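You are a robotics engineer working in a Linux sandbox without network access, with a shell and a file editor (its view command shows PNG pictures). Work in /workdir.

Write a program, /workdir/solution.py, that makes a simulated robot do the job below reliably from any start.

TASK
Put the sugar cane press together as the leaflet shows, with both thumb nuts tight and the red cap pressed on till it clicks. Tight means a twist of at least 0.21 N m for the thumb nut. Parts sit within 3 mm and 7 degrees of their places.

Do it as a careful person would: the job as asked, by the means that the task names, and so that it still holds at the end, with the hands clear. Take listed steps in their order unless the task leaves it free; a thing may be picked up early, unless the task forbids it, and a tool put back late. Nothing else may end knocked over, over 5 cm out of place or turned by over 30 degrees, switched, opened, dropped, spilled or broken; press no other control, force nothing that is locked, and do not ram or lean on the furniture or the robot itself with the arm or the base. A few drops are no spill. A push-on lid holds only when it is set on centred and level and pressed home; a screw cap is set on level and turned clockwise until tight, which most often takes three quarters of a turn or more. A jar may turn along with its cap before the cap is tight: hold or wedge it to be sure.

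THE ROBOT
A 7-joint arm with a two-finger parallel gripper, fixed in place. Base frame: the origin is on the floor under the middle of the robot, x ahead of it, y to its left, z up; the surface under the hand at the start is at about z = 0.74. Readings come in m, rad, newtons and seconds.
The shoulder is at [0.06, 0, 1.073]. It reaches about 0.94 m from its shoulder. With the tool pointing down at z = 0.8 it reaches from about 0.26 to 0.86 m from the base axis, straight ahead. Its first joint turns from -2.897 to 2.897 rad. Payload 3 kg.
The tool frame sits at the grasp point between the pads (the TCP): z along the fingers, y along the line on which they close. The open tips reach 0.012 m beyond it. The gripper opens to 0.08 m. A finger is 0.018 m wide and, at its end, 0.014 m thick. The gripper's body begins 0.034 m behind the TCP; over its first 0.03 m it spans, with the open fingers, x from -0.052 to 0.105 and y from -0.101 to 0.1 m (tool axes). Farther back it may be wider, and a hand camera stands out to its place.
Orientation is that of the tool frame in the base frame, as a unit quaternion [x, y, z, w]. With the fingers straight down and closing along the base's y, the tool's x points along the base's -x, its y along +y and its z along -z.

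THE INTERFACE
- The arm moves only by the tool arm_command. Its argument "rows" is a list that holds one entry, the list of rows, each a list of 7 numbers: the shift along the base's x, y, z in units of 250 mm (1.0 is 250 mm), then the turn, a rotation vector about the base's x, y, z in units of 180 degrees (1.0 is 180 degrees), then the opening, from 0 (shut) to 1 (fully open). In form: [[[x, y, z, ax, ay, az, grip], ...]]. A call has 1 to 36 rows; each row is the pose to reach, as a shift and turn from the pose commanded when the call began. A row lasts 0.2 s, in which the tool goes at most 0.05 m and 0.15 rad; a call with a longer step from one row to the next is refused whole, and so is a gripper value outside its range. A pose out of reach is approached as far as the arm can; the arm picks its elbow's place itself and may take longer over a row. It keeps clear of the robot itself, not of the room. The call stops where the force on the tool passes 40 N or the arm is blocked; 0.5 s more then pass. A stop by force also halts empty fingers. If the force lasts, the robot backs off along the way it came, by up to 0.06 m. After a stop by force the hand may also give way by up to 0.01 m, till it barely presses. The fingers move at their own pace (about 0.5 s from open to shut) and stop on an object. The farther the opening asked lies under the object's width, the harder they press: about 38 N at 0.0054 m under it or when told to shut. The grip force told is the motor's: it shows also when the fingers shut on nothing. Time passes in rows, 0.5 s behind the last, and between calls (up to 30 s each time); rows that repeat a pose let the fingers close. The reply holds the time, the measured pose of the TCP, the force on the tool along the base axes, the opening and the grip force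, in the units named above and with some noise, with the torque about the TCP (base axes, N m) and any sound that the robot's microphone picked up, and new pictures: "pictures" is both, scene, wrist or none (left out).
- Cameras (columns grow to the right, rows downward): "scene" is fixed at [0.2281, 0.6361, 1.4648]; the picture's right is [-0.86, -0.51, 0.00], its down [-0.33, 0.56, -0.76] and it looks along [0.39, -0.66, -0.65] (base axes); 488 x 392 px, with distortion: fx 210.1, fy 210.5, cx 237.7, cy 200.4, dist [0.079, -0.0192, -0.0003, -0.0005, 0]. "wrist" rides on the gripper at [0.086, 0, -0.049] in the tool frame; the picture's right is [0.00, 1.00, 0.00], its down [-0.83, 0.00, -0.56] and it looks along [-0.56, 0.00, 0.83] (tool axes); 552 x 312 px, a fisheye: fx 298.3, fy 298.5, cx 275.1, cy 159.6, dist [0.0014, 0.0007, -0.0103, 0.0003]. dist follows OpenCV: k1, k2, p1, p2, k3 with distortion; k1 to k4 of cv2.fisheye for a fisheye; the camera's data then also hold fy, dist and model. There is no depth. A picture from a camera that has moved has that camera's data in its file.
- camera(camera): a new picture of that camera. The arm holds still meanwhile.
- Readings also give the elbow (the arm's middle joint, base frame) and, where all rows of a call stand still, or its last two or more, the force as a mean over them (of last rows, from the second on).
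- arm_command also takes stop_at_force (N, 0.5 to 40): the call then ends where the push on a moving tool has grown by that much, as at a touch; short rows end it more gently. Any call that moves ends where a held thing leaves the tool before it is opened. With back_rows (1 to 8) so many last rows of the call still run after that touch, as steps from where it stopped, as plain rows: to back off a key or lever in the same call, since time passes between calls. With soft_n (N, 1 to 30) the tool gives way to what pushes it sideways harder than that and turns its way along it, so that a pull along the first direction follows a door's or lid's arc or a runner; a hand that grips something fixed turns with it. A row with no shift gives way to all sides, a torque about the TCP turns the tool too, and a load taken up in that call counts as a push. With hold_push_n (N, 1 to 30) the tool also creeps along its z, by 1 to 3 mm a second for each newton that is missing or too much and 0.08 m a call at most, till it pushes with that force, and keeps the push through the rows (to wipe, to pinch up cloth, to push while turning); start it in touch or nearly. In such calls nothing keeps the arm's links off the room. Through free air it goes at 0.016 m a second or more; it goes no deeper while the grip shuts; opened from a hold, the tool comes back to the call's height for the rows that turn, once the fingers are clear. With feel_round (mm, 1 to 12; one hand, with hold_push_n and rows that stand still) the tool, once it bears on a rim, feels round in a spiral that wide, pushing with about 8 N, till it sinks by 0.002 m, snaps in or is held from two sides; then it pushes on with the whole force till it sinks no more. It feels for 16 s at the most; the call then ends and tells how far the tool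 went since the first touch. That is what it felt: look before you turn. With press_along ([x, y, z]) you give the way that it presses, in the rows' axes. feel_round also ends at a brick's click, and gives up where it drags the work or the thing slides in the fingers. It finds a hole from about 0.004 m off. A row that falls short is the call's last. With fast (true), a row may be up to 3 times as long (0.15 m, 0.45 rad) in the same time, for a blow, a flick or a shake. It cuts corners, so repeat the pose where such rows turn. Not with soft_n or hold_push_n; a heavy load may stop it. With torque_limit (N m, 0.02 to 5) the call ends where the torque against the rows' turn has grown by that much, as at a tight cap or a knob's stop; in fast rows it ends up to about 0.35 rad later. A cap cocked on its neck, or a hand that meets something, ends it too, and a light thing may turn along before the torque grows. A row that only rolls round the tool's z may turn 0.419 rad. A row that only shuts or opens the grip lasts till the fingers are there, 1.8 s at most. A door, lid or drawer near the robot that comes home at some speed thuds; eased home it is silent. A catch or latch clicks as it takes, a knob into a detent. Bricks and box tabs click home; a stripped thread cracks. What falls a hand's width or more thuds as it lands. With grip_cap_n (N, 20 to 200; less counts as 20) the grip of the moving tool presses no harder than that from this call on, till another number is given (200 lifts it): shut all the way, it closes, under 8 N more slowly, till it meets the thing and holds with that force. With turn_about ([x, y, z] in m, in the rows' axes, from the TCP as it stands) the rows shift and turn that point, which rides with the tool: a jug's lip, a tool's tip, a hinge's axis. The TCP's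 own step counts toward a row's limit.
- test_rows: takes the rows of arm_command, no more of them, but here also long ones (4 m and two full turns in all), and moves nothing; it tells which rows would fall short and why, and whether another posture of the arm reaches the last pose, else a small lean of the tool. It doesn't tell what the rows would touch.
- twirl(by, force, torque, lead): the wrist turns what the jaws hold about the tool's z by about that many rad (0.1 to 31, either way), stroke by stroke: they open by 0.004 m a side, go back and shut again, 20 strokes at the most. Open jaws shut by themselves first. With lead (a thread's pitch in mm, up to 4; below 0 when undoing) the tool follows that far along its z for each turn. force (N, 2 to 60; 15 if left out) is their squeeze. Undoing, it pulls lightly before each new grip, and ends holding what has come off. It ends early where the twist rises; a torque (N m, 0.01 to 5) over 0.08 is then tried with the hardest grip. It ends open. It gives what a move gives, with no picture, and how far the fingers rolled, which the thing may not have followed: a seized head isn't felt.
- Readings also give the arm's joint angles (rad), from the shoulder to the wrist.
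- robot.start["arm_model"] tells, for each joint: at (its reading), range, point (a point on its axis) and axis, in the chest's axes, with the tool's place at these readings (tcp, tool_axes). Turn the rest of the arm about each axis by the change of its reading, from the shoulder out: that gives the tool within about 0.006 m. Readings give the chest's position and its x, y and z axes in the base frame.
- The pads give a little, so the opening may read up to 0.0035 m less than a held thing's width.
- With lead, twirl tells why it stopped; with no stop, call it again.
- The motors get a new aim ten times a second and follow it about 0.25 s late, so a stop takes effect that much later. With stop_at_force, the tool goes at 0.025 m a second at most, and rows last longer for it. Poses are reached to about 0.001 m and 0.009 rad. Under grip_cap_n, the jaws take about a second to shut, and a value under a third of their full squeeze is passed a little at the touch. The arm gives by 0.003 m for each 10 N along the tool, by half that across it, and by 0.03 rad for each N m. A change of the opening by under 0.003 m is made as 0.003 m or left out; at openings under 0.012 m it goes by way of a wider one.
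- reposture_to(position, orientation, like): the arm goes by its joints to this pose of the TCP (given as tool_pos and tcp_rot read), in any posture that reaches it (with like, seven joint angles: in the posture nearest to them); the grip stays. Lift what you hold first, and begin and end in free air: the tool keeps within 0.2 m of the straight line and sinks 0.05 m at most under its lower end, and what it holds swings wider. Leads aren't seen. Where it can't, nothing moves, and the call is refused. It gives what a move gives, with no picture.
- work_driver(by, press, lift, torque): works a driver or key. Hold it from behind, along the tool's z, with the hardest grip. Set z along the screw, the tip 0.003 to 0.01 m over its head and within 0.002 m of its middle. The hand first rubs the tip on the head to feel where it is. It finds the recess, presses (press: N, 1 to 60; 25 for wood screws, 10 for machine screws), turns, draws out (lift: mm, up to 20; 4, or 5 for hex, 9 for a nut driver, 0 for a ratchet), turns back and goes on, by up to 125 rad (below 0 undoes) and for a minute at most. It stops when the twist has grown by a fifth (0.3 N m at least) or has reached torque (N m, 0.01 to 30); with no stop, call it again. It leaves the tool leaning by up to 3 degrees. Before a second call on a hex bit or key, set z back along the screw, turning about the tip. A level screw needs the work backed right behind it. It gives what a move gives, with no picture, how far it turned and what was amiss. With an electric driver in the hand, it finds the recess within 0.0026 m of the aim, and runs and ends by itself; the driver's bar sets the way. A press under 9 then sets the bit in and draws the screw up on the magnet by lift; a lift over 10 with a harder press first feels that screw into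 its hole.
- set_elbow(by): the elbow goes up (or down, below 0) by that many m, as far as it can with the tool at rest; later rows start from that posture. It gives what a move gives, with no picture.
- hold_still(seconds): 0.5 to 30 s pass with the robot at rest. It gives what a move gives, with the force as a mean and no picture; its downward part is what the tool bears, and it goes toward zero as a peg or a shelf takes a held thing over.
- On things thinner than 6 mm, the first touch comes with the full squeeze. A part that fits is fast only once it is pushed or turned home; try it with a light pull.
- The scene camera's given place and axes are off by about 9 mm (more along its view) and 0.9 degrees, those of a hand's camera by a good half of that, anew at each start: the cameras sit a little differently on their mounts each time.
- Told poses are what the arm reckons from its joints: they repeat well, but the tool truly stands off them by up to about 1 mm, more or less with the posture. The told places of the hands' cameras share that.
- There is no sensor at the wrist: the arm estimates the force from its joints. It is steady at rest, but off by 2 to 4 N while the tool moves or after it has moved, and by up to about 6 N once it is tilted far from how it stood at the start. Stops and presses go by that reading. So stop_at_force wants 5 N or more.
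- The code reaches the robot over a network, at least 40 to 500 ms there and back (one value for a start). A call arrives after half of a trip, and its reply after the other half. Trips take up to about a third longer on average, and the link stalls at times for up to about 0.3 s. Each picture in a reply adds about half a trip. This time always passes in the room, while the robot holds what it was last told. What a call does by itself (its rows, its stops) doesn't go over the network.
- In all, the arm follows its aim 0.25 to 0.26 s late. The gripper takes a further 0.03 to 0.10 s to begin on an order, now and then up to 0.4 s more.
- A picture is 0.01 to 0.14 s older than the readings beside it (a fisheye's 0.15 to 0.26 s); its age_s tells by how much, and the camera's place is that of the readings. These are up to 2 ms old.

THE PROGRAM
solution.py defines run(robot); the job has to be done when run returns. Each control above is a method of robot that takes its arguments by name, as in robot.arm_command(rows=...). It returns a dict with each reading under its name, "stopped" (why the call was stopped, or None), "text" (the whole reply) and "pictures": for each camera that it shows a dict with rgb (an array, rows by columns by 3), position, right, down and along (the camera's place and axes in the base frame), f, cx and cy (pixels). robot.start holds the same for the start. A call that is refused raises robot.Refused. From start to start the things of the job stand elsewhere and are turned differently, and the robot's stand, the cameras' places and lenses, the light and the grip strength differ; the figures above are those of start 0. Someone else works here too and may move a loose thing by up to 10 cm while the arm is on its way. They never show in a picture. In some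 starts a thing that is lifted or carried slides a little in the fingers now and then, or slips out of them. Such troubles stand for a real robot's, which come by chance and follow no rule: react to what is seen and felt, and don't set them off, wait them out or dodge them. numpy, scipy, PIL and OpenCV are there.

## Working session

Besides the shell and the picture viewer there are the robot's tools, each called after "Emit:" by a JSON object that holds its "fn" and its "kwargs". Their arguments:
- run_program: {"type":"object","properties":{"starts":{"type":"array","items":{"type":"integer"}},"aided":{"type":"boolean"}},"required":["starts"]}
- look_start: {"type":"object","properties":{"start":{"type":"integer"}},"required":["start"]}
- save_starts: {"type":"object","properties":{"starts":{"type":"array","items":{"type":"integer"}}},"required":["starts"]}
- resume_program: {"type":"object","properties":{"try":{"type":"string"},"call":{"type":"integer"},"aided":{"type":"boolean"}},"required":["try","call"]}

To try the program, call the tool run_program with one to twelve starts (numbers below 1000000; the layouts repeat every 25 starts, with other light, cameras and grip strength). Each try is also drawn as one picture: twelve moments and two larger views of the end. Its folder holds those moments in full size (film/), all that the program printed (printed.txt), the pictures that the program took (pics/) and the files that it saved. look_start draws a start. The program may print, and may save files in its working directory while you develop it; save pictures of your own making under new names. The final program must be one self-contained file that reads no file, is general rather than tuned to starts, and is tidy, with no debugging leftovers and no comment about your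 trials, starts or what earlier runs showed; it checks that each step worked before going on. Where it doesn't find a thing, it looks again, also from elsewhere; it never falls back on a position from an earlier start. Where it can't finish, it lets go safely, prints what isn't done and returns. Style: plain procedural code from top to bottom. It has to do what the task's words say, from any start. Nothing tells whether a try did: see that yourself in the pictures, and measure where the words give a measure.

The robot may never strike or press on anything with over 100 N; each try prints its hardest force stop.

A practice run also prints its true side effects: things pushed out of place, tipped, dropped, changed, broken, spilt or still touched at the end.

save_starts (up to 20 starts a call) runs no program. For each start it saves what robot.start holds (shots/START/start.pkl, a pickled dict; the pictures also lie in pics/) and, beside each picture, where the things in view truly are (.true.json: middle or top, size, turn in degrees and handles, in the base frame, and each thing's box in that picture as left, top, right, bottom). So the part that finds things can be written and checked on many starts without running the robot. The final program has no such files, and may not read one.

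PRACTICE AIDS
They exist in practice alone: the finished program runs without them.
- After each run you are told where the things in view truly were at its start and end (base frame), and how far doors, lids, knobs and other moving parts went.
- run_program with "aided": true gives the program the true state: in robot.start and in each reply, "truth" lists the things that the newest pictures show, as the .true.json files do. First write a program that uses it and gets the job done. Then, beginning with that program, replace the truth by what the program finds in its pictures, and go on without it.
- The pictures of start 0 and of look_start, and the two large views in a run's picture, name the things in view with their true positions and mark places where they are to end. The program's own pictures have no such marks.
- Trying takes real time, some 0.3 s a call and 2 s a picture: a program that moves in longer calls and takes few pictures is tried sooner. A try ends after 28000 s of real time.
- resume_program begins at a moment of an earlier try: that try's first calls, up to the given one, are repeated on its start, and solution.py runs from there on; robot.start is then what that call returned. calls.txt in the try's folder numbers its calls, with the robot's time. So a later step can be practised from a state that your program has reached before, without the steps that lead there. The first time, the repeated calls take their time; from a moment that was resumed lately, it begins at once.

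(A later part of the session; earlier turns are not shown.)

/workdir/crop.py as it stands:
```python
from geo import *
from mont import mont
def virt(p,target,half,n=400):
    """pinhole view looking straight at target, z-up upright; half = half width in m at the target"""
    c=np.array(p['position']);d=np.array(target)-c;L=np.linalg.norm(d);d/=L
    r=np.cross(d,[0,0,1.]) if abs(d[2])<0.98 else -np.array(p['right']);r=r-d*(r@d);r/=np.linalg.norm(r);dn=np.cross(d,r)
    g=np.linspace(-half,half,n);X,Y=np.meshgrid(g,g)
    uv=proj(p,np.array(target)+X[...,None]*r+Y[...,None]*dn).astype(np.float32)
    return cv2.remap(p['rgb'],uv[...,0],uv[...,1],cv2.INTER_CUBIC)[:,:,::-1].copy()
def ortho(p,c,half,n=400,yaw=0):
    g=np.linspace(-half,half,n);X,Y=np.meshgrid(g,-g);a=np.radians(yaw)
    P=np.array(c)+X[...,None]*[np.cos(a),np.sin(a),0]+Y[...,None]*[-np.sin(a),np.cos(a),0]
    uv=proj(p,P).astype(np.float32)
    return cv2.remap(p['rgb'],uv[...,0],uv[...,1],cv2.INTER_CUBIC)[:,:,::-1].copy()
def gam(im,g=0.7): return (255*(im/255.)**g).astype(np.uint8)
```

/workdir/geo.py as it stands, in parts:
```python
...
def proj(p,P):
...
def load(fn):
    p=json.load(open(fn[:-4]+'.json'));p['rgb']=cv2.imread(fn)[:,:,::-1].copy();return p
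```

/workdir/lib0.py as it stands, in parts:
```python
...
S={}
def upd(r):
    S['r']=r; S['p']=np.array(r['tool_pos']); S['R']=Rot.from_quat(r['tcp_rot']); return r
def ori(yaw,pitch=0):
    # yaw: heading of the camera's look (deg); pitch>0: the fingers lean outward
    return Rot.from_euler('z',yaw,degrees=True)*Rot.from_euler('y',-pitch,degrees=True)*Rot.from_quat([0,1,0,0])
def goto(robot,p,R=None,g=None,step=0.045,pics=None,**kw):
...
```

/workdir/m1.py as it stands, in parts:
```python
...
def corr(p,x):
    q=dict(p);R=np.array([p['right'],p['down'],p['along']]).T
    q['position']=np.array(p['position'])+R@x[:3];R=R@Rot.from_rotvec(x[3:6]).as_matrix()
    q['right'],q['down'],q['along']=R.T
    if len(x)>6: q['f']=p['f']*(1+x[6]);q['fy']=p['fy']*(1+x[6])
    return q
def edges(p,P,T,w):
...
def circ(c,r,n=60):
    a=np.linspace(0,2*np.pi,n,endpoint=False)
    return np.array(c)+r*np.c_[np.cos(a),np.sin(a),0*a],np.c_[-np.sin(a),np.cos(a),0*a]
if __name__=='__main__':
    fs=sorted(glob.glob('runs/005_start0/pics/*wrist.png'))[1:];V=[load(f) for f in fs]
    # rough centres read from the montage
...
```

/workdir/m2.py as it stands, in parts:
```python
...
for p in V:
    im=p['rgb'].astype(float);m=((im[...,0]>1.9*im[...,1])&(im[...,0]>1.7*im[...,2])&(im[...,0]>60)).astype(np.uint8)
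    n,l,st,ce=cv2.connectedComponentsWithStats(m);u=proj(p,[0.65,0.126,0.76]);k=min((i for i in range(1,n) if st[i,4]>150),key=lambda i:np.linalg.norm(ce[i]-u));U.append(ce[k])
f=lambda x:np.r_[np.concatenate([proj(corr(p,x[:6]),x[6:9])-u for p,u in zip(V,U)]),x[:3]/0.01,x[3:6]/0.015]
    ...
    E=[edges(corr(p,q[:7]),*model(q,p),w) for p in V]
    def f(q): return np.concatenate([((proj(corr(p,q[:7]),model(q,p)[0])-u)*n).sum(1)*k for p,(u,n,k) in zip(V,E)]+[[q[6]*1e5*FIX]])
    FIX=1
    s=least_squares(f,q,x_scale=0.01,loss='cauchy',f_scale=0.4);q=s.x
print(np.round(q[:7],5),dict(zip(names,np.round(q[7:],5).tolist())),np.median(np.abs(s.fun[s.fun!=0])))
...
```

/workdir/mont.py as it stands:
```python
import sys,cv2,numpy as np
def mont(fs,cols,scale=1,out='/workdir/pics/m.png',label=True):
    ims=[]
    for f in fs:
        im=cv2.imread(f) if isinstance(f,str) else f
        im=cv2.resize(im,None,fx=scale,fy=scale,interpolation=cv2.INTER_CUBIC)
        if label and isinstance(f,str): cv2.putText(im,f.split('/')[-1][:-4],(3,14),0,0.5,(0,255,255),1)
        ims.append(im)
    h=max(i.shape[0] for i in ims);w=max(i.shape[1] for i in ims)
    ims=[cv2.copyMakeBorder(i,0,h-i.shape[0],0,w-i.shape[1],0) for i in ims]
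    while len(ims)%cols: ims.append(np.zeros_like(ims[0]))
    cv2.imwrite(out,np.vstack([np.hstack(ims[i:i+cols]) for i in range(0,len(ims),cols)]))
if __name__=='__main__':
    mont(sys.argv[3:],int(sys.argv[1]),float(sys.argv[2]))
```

View /workdir/pics/m.png

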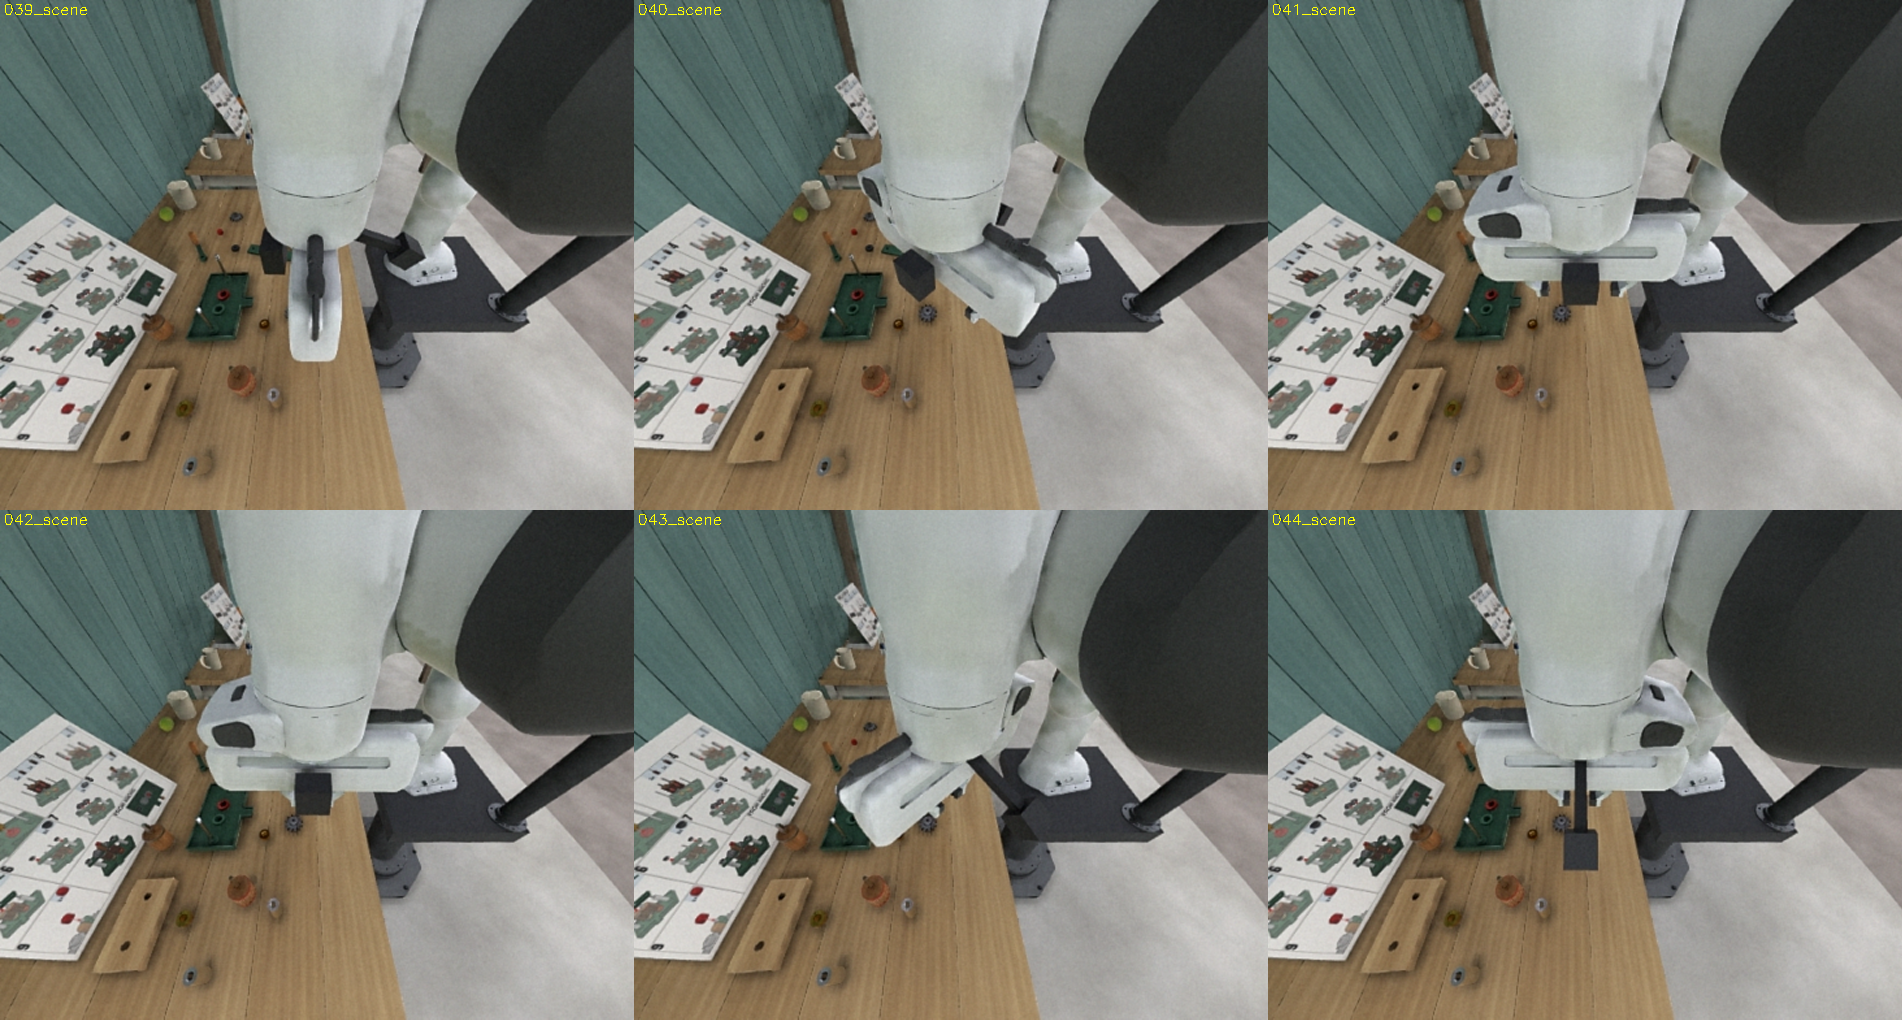

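```bash
cd /workdir; sed -i 's/>1.9\*im\[...,1\])&(im\[...,0\]>1.7\*im\[...,2\])/>1.5*im[...,1])\&(im[...,0]>1.4*im[...,2])\&(im[...,1]<1.2*im[...,2])/; s/st\[i,4\]>150/st[i,4]>100/' m2.py; python3 m2.py
```

```text
[-3.37669475e-03 -2.71843594e-04 -1.51891399e-04 -9.57699516e-04
 -3.13546611e-03 -1.61563326e-03  6.50531771e-01  1.25670058e-01
  7.64437489e-01] 0.8428726319889108
[-0.00049 -0.00309  0.01043 -0.01065 -0.0129   0.0127   0.     ] {'bx': 0.65014, 'by': 0.14948, 'yaw': -1.583, 'zs': 0.7654, 'Rs': 0.01558, 'rs': 0.00896, 'zr': 0.76535, 'hx': 0.10096, 'hy': 0.05757, 'wall': 0.00435, 'd': 0.02308} 0.16788870649092552
[-0.00054 -0.00334  0.00814 -0.01152 -0.01258  0.01255  0.01156] {'bx': 0.65015, 'by': 0.14948, 'yaw': -1.58284, 'zs': 0.76539, 'Rs': 0.01554, 'rs': 0.00894, 'zr': 0.76519, 'hx': 0.10068, 'hy': 0.05741, 'wall': 0.00433, 'd': 0.02302} 0.17214089546921274
[0.27 0.02] [-0.48  0.06] [ 0.05 -0.03] [-0.23 -0.06] [-0.06 -0.44] [0.03 0.45] [ 0.02 -0.03] [-0.04  0.1 ] [0.14 0.13] [-0.04 -0.15] 
```

```bash
cd /workdir; sed -i 's/\[\[q\[6\]\*1e5\*FIX\]\]/[[q[6]*1e5*FIX,(q[14]-.105)*1e6]]/' m2.py; sed -i "s/loss='cauchy',f_scale=0.4)/loss='soft_l1',f_scale=0.2)/g" m2.py; python3 m2.py
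```

```text
[-3.37669475e-03 -2.71843594e-04 -1.51891399e-04 -9.57699516e-04
 -3.13546611e-03 -1.61563326e-03  6.50531771e-01  1.25670058e-01
  7.64437489e-01] 0.8428726319889108
[-0.00017 -0.00427 -0.01269 -0.01358 -0.01397  0.02038  0.     ] {'bx': 0.6501, 'by': 0.14956, 'yaw': -1.59058, 'zs': 0.76573, 'Rs': 0.01693, 'rs': 0.0097, 'zr': 0.76612, 'hx': 0.105, 'hy': 0.05776, 'wall': 0.0, 'd': 0.02508} 0.18787671159271502
[-0.00026 -0.00454 -0.01556 -0.01435 -0.01353  0.0203   0.01009] {'bx': 0.6501, 'by': 0.14955, 'yaw': -1.59054, 'zs': 0.76573, 'Rs': 0.01693, 'rs': 0.00971, 'zr': 0.76598, 'hx': 0.105, 'hy': 0.05777, 'wall': 0.0, 'd': 0.02508} 0.19058919802150354
[0.25 0.03] [-0.43  0.01] [ 0.06 -0.1 ] [-0.38 -0.11] [-0.05 -0.52] [0.07 0.48] [ 0.01 -0.11] [0.02 0.14] [0.25 0.08] [-0.24 -0.1 ] 
```

View /workdir/pics/m.png

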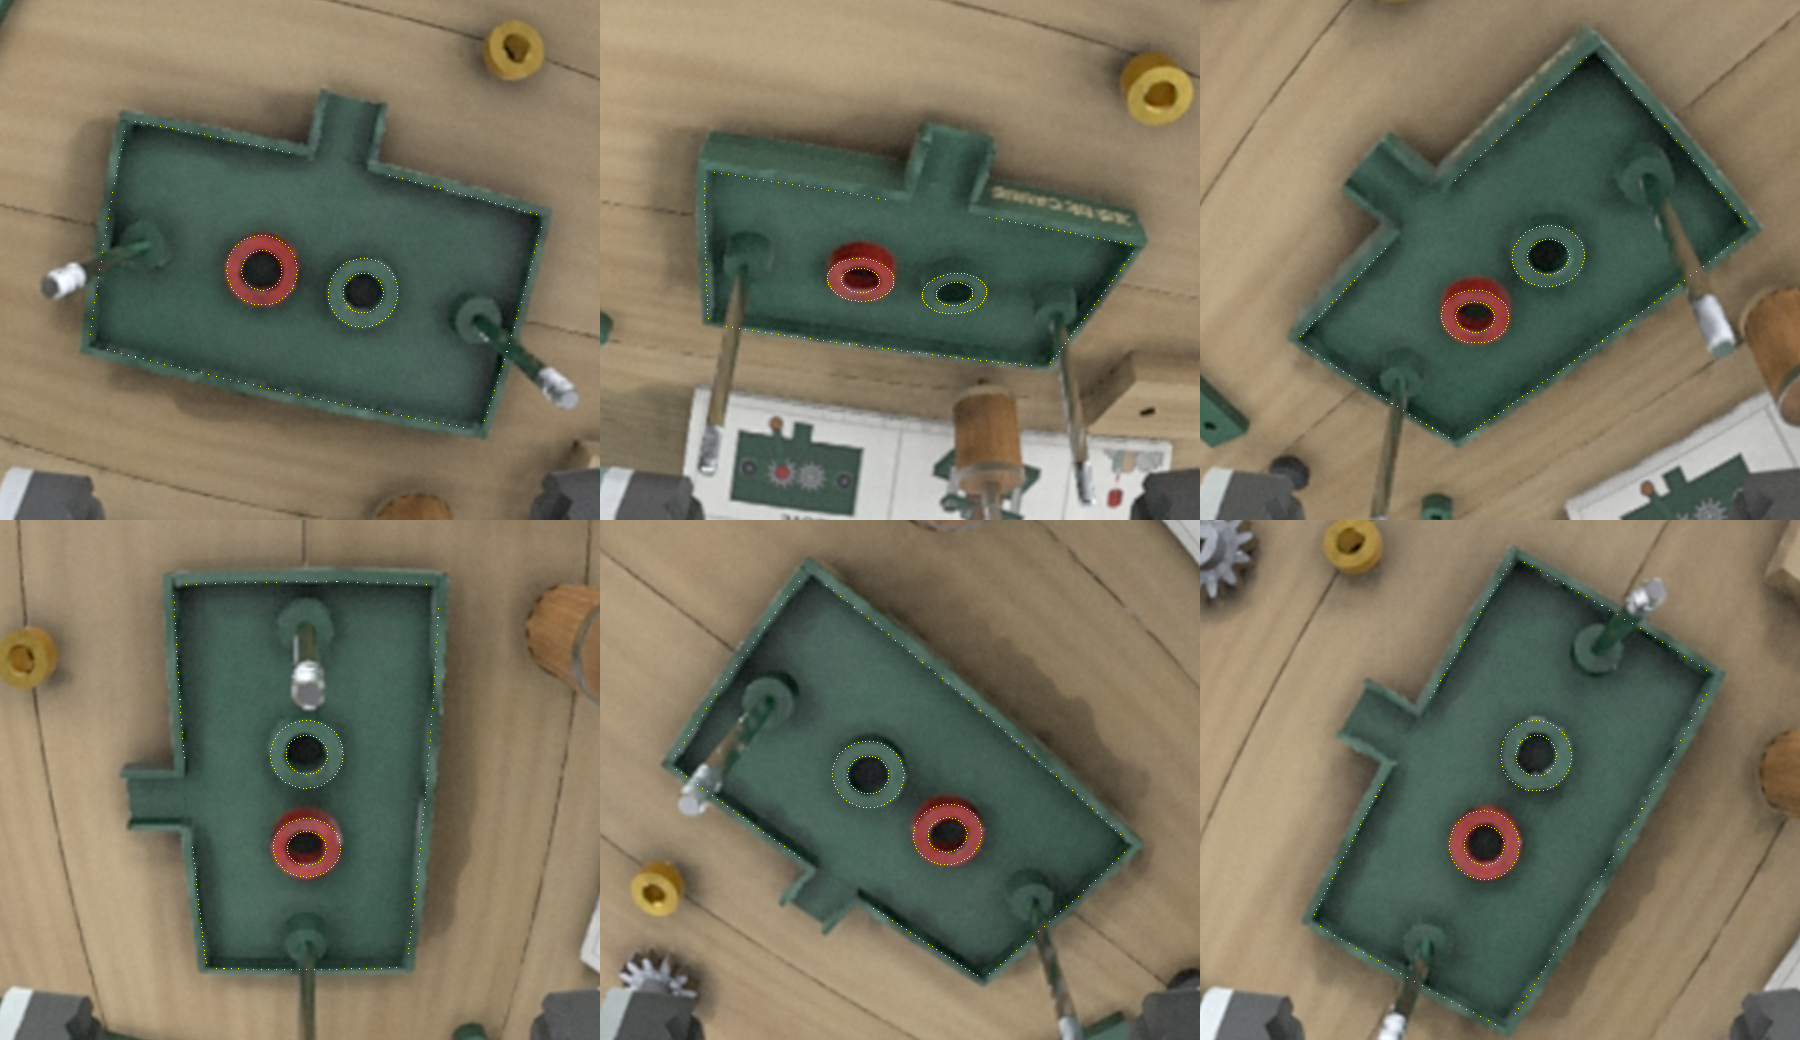

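```bash
cd /workdir; cat > m3.py <<'E'
from m1 import *
fs=sorted(glob.glob('runs/005_start0/pics/*wrist.png'))[1:];V=[load(f) for f in fs]
def seg(a,b,n=25):
    a=np.array(a);b=np.array(b);s=np.linspace(0.05,0.95,n)[:,None];return a+(b-a)*s,np.tile((b-a)/np.linalg.norm(b-a),(n,1))
def base(bx,by,yaw,z):
    R=Rot.from_euler('z',yaw).as_matrix();L=[];hx,hy,w,d=.105,.06,.0044,.024
    for sx in(-1,1):
        L+=[circ([sx*d,0,z],.0161),circ([sx*d,0,z],.0093,40)]
        L+=[seg([sx*hx,-hy,z],[sx*hx,hy,z]),seg([sx*(hx-w),-hy+w,z],[sx*(hx-w),hy-w,z])]
        L+=[seg([sx*hx,-hy,z],[sx*.02,-hy,z]),seg([sx*hx,-hy+w,z],[sx*.02,-hy+w,z])]
    L+=[seg([-hx,hy,z],[hx,hy,z],50),seg([-hx,hy-w,z],[hx,hy-w,z],50)]
    return np.vstack([l[0] for l in L])@R.T+[bx,by,0],np.vstack([l[1] for l in L])@R.T
C=[([0,1],[0.471,-0.23,0.764,.013]),([2,3],[0.526,-0.372,0.755,.015]),([14,15],[0.574,0.178,0.761,.014]),([16],[0.499,0.314,0.761,.014]),([17,18],[0.547,0.354,0.812,.011])]
q=np.r_[np.load('he0.npy'),0.649,-0.0008,np.radians(-85),0.766,np.concatenate([c[1] for c in C])];q0=q.copy()
def mods(q):
    M=[(i,base(*q[6:10])) for i in(10,11,12,13)]
    for k,(I,c) in enumerate(C):
        M+=[(i,circ(q[10+4*k:13+4*k],q[13+4*k])) for i in I]
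    return M
if __name__=='__main__':
  for w in(4,3,2,2,1.5,1.5):
    E=[edges(corr(V[i],q[:6]),*m,w) for i,m in mods(q)]
    f=lambda q:np.concatenate([((proj(corr(V[i],q[:6]),m[0])-u)*n).sum(1)*k for (i,m),(u,n,k) in zip(mods(q),E)]+[(q[10:]-q0[10:])/.001])
    s=least_squares(f,q,x_scale=0.01,loss='cauchy',f_scale=0.5);q=s.x
  print(np.round(q[:10],4),'\n',np.round(q[10:].reshape(-1,4),4),np.median(np.abs(s.fun[s.fun!=0])));np.save('he0b.npy',q)
  W=[corr(v,q[:6]) for v in V]
  def plane(p,c,ex,ey,hx,y0,y1,res,step=0.005):
    X,Y=np.meshgrid(np.arange(-hx,hx,res),np.arange(y1,y0,-res));P=np.array(c)+X[...,None]*ex+Y[...,None]*ey
    uv=proj(p,P).astype(np.float32);im=gam(cv2.remap(p['rgb'],uv[...,0],uv[...,1],cv2.INTER_CUBIC)[:,:,::-1].copy())
    for k in range(-60,60):
        u=int(round((k*step+hx)/res));v=int(round((y1-k*step)/res));col=(0,255,255) if k%2==0 else (255,255,0)
        if 0<=u<im.shape[1]: im[::5,u]=col
        if 0<=v<im.shape[0]:
            im[v,::5]=col
            if k%2==0: cv2.putText(im,'%d'%round(k*step*1000),(0,v),0,.4,(255,255,255),1)
    return im
  def side(i,c,hx,y0,y1,res):
    p=W[i];d=np.array([*c,0.74])-p['position'];ex=np.cross(d,[0,0,1]);ex/=np.linalg.norm(ex)
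    return plane(p,[*c,0.74],ex,np.array([0,0,1.]),hx,y0,y1,res)
  c=q[10:].reshape(-1,4)
  a=np.radians(112)
  A=[side(1,c[0,:2],.03,-.02,.04,1/8000),side(3,c[1,:2],.025,-.02,.04,1/8000),side(16,c[3,:2],.022,-.02,.04,1/8000),side(5,[.727,-.413],.02,-.02,.04,1/8000)]
  a=np.radians(22)
  B=[side(22,[.716,.438],.03,-.02,.15,1/4700),plane(W[20],[.811,.319,.761],np.array([np.sin(a),-np.cos(a),0]),np.array([np.cos(a),np.sin(a),0]),.03,-.085,.085,1/4700)]
  R=Rot.from_euler('z',q[8]).as_matrix()
  B+=[plane(W[13],[*(q[6:8]+R[:2,0]*s*.08),0.74],R[:,0],np.array([0,0,1.]),.025,-.02,.15,1/4700) for s in(-1,1)]
  a=np.radians(-134)
  B+=[np.vstack([plane(W[9],[.782,-.074,.74],np.array([np.cos(a),np.sin(a),0]),np.array([0,0,1.]),.065,-.015,.07,1/4700),plane(W[8],[.782,-.074,.752],np.array([np.cos(a),np.sin(a),0]),np.array([-np.sin(a),np.cos(a),0]),.065,-.03,.03,1/4700)])]
  def hs(L):
    h=max(i.shape[0] for i in L);return np.hstack([cv2.copyMakeBorder(i,0,h-i.shape[0],0,4,0) for i in L])
  cv2.imwrite('pics/m.png',hs(A));cv2.imwrite('pics/m2.png',hs(B))
E
python3 m3.py
```

```text
[ 8.5000e-03  3.0000e-03  1.3200e-02 -4.1000e-03  6.3000e-03  4.1000e-03
  6.4820e-01 -1.3000e-03 -1.4858e+00  7.6460e-01] 
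 [[ 0.4701 -0.2305  0.7632  0.0119]
 [ 0.5256 -0.3718  0.7546  0.0142]
 [ 0.5732  0.1775  0.7611  0.0139]
 [ 0.4989  0.3127  0.7609  0.014 ]
 [ 0.5461  0.354   0.8117  0.011 ]] 0.1278968802123765
```

View /workdir/pics/m.png

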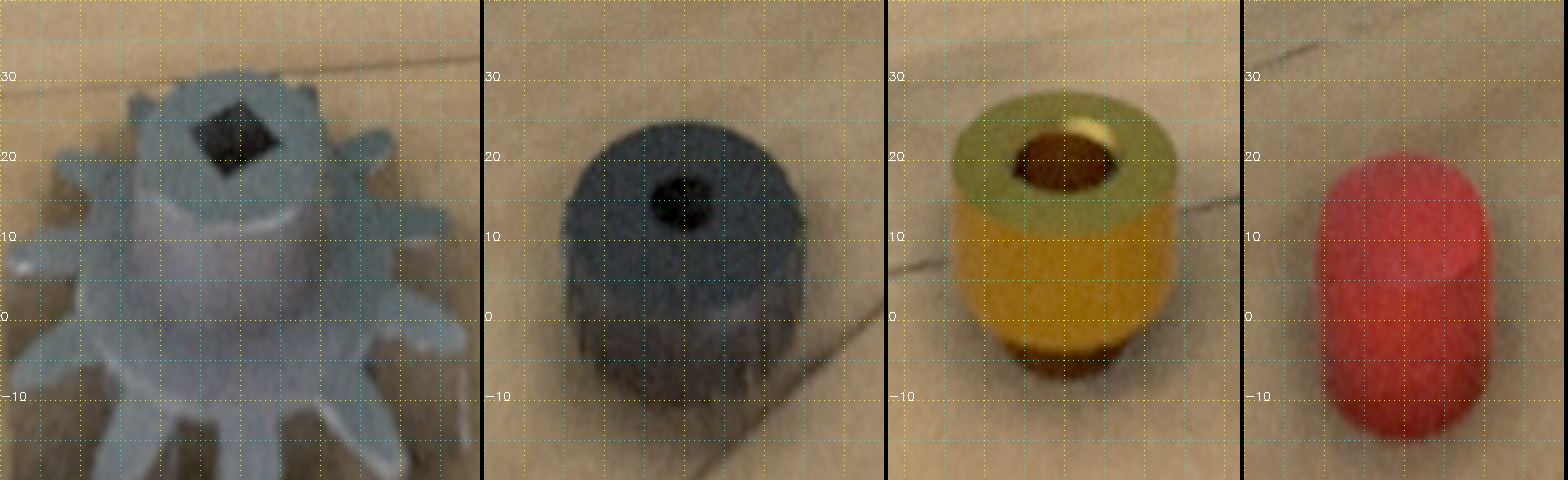

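View /workdir/pics/m2.png

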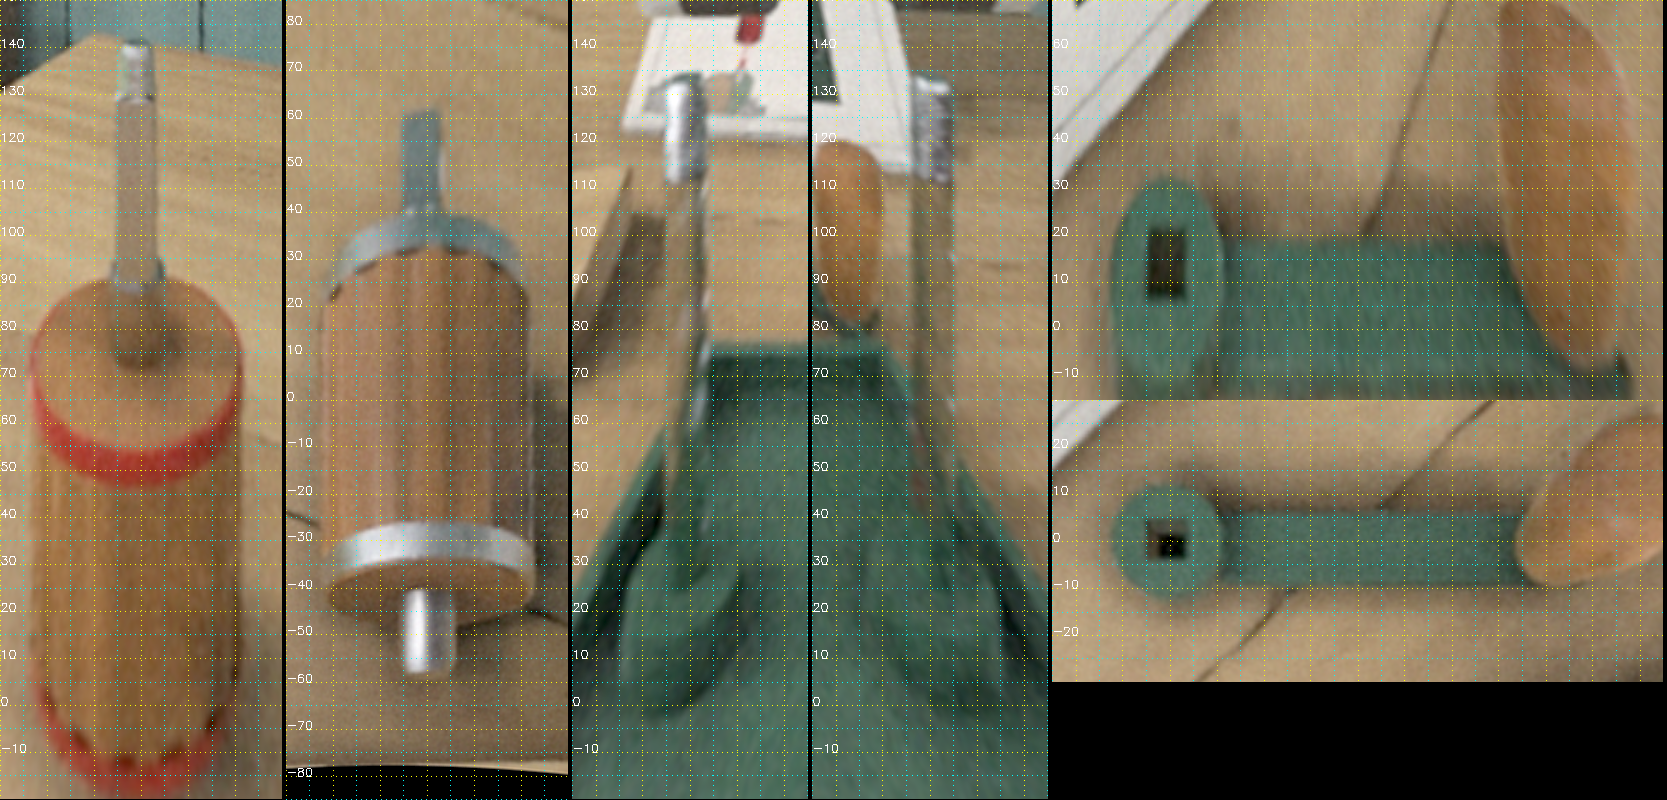

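```bash
cd /workdir
cat lib0.py > solution.py; cat >> solution.py <<'E'
def turn_goto(robot,p,h0,h1,pitch):
    n=int(abs(h1-h0)//100)+1;p0=S['p'].copy()
    for i in range(1,n+1): goto(robot,p0+(np.array(p)-p0)*i/n,ori(h0+(h1-h0)*i/n,pitch))
def run(robot):
    upd(robot.start); S['g']=1
    b=[t for t in robot.start['truth'] if 'base' in t['name']][0]
    a=np.radians(b['yaw']);c=np.array(b['centre'][:2])+0.014*np.array([-np.sin(a),np.cos(a)])
    V=[(a,0.62,1.12,-8) if i%2==0 else (a,0.5,1.08,-26) for i,a in enumerate(range(-60,61,15))]
    if S['p'][1]>0: V=V[::-1]
    for a,r,z,pt in V:
        goto(robot,[r*np.cos(np.radians(a)),r*np.sin(np.radians(a)),z],ori(a,pt));robot.camera(camera='wrist')
    az=np.degrees(np.arctan2(c[1],c[0]));h=a
    for d,z,back,side in((-90,0.95,0.04,0.05),(0,0.93,0.02,-0.04),(90,0.99,0.03,0.08),(180,0.94,0.0,0.0)):
        y=np.radians(az+d);p=c-back*np.array([np.cos(y),np.sin(y)])+side*np.array([-np.sin(y),np.cos(y)])
        turn_goto(robot,[*p,z],h,az+d,0);h=az+d;robot.camera(camera='wrist')
    if abs(robot.start['tool_pos'][0]-0.398)<0.002:
        print(robot.test_rows(rows=[[[0,0,0,0,0,0,1],[2,0,0,0,0,0,1],[0,0,0,0,0,0.5,1]]]))
        print(robot.test_rows(rows=[[[0,0,0.1,0,0,0,1]]]))
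E
```

```text
(no output)
```

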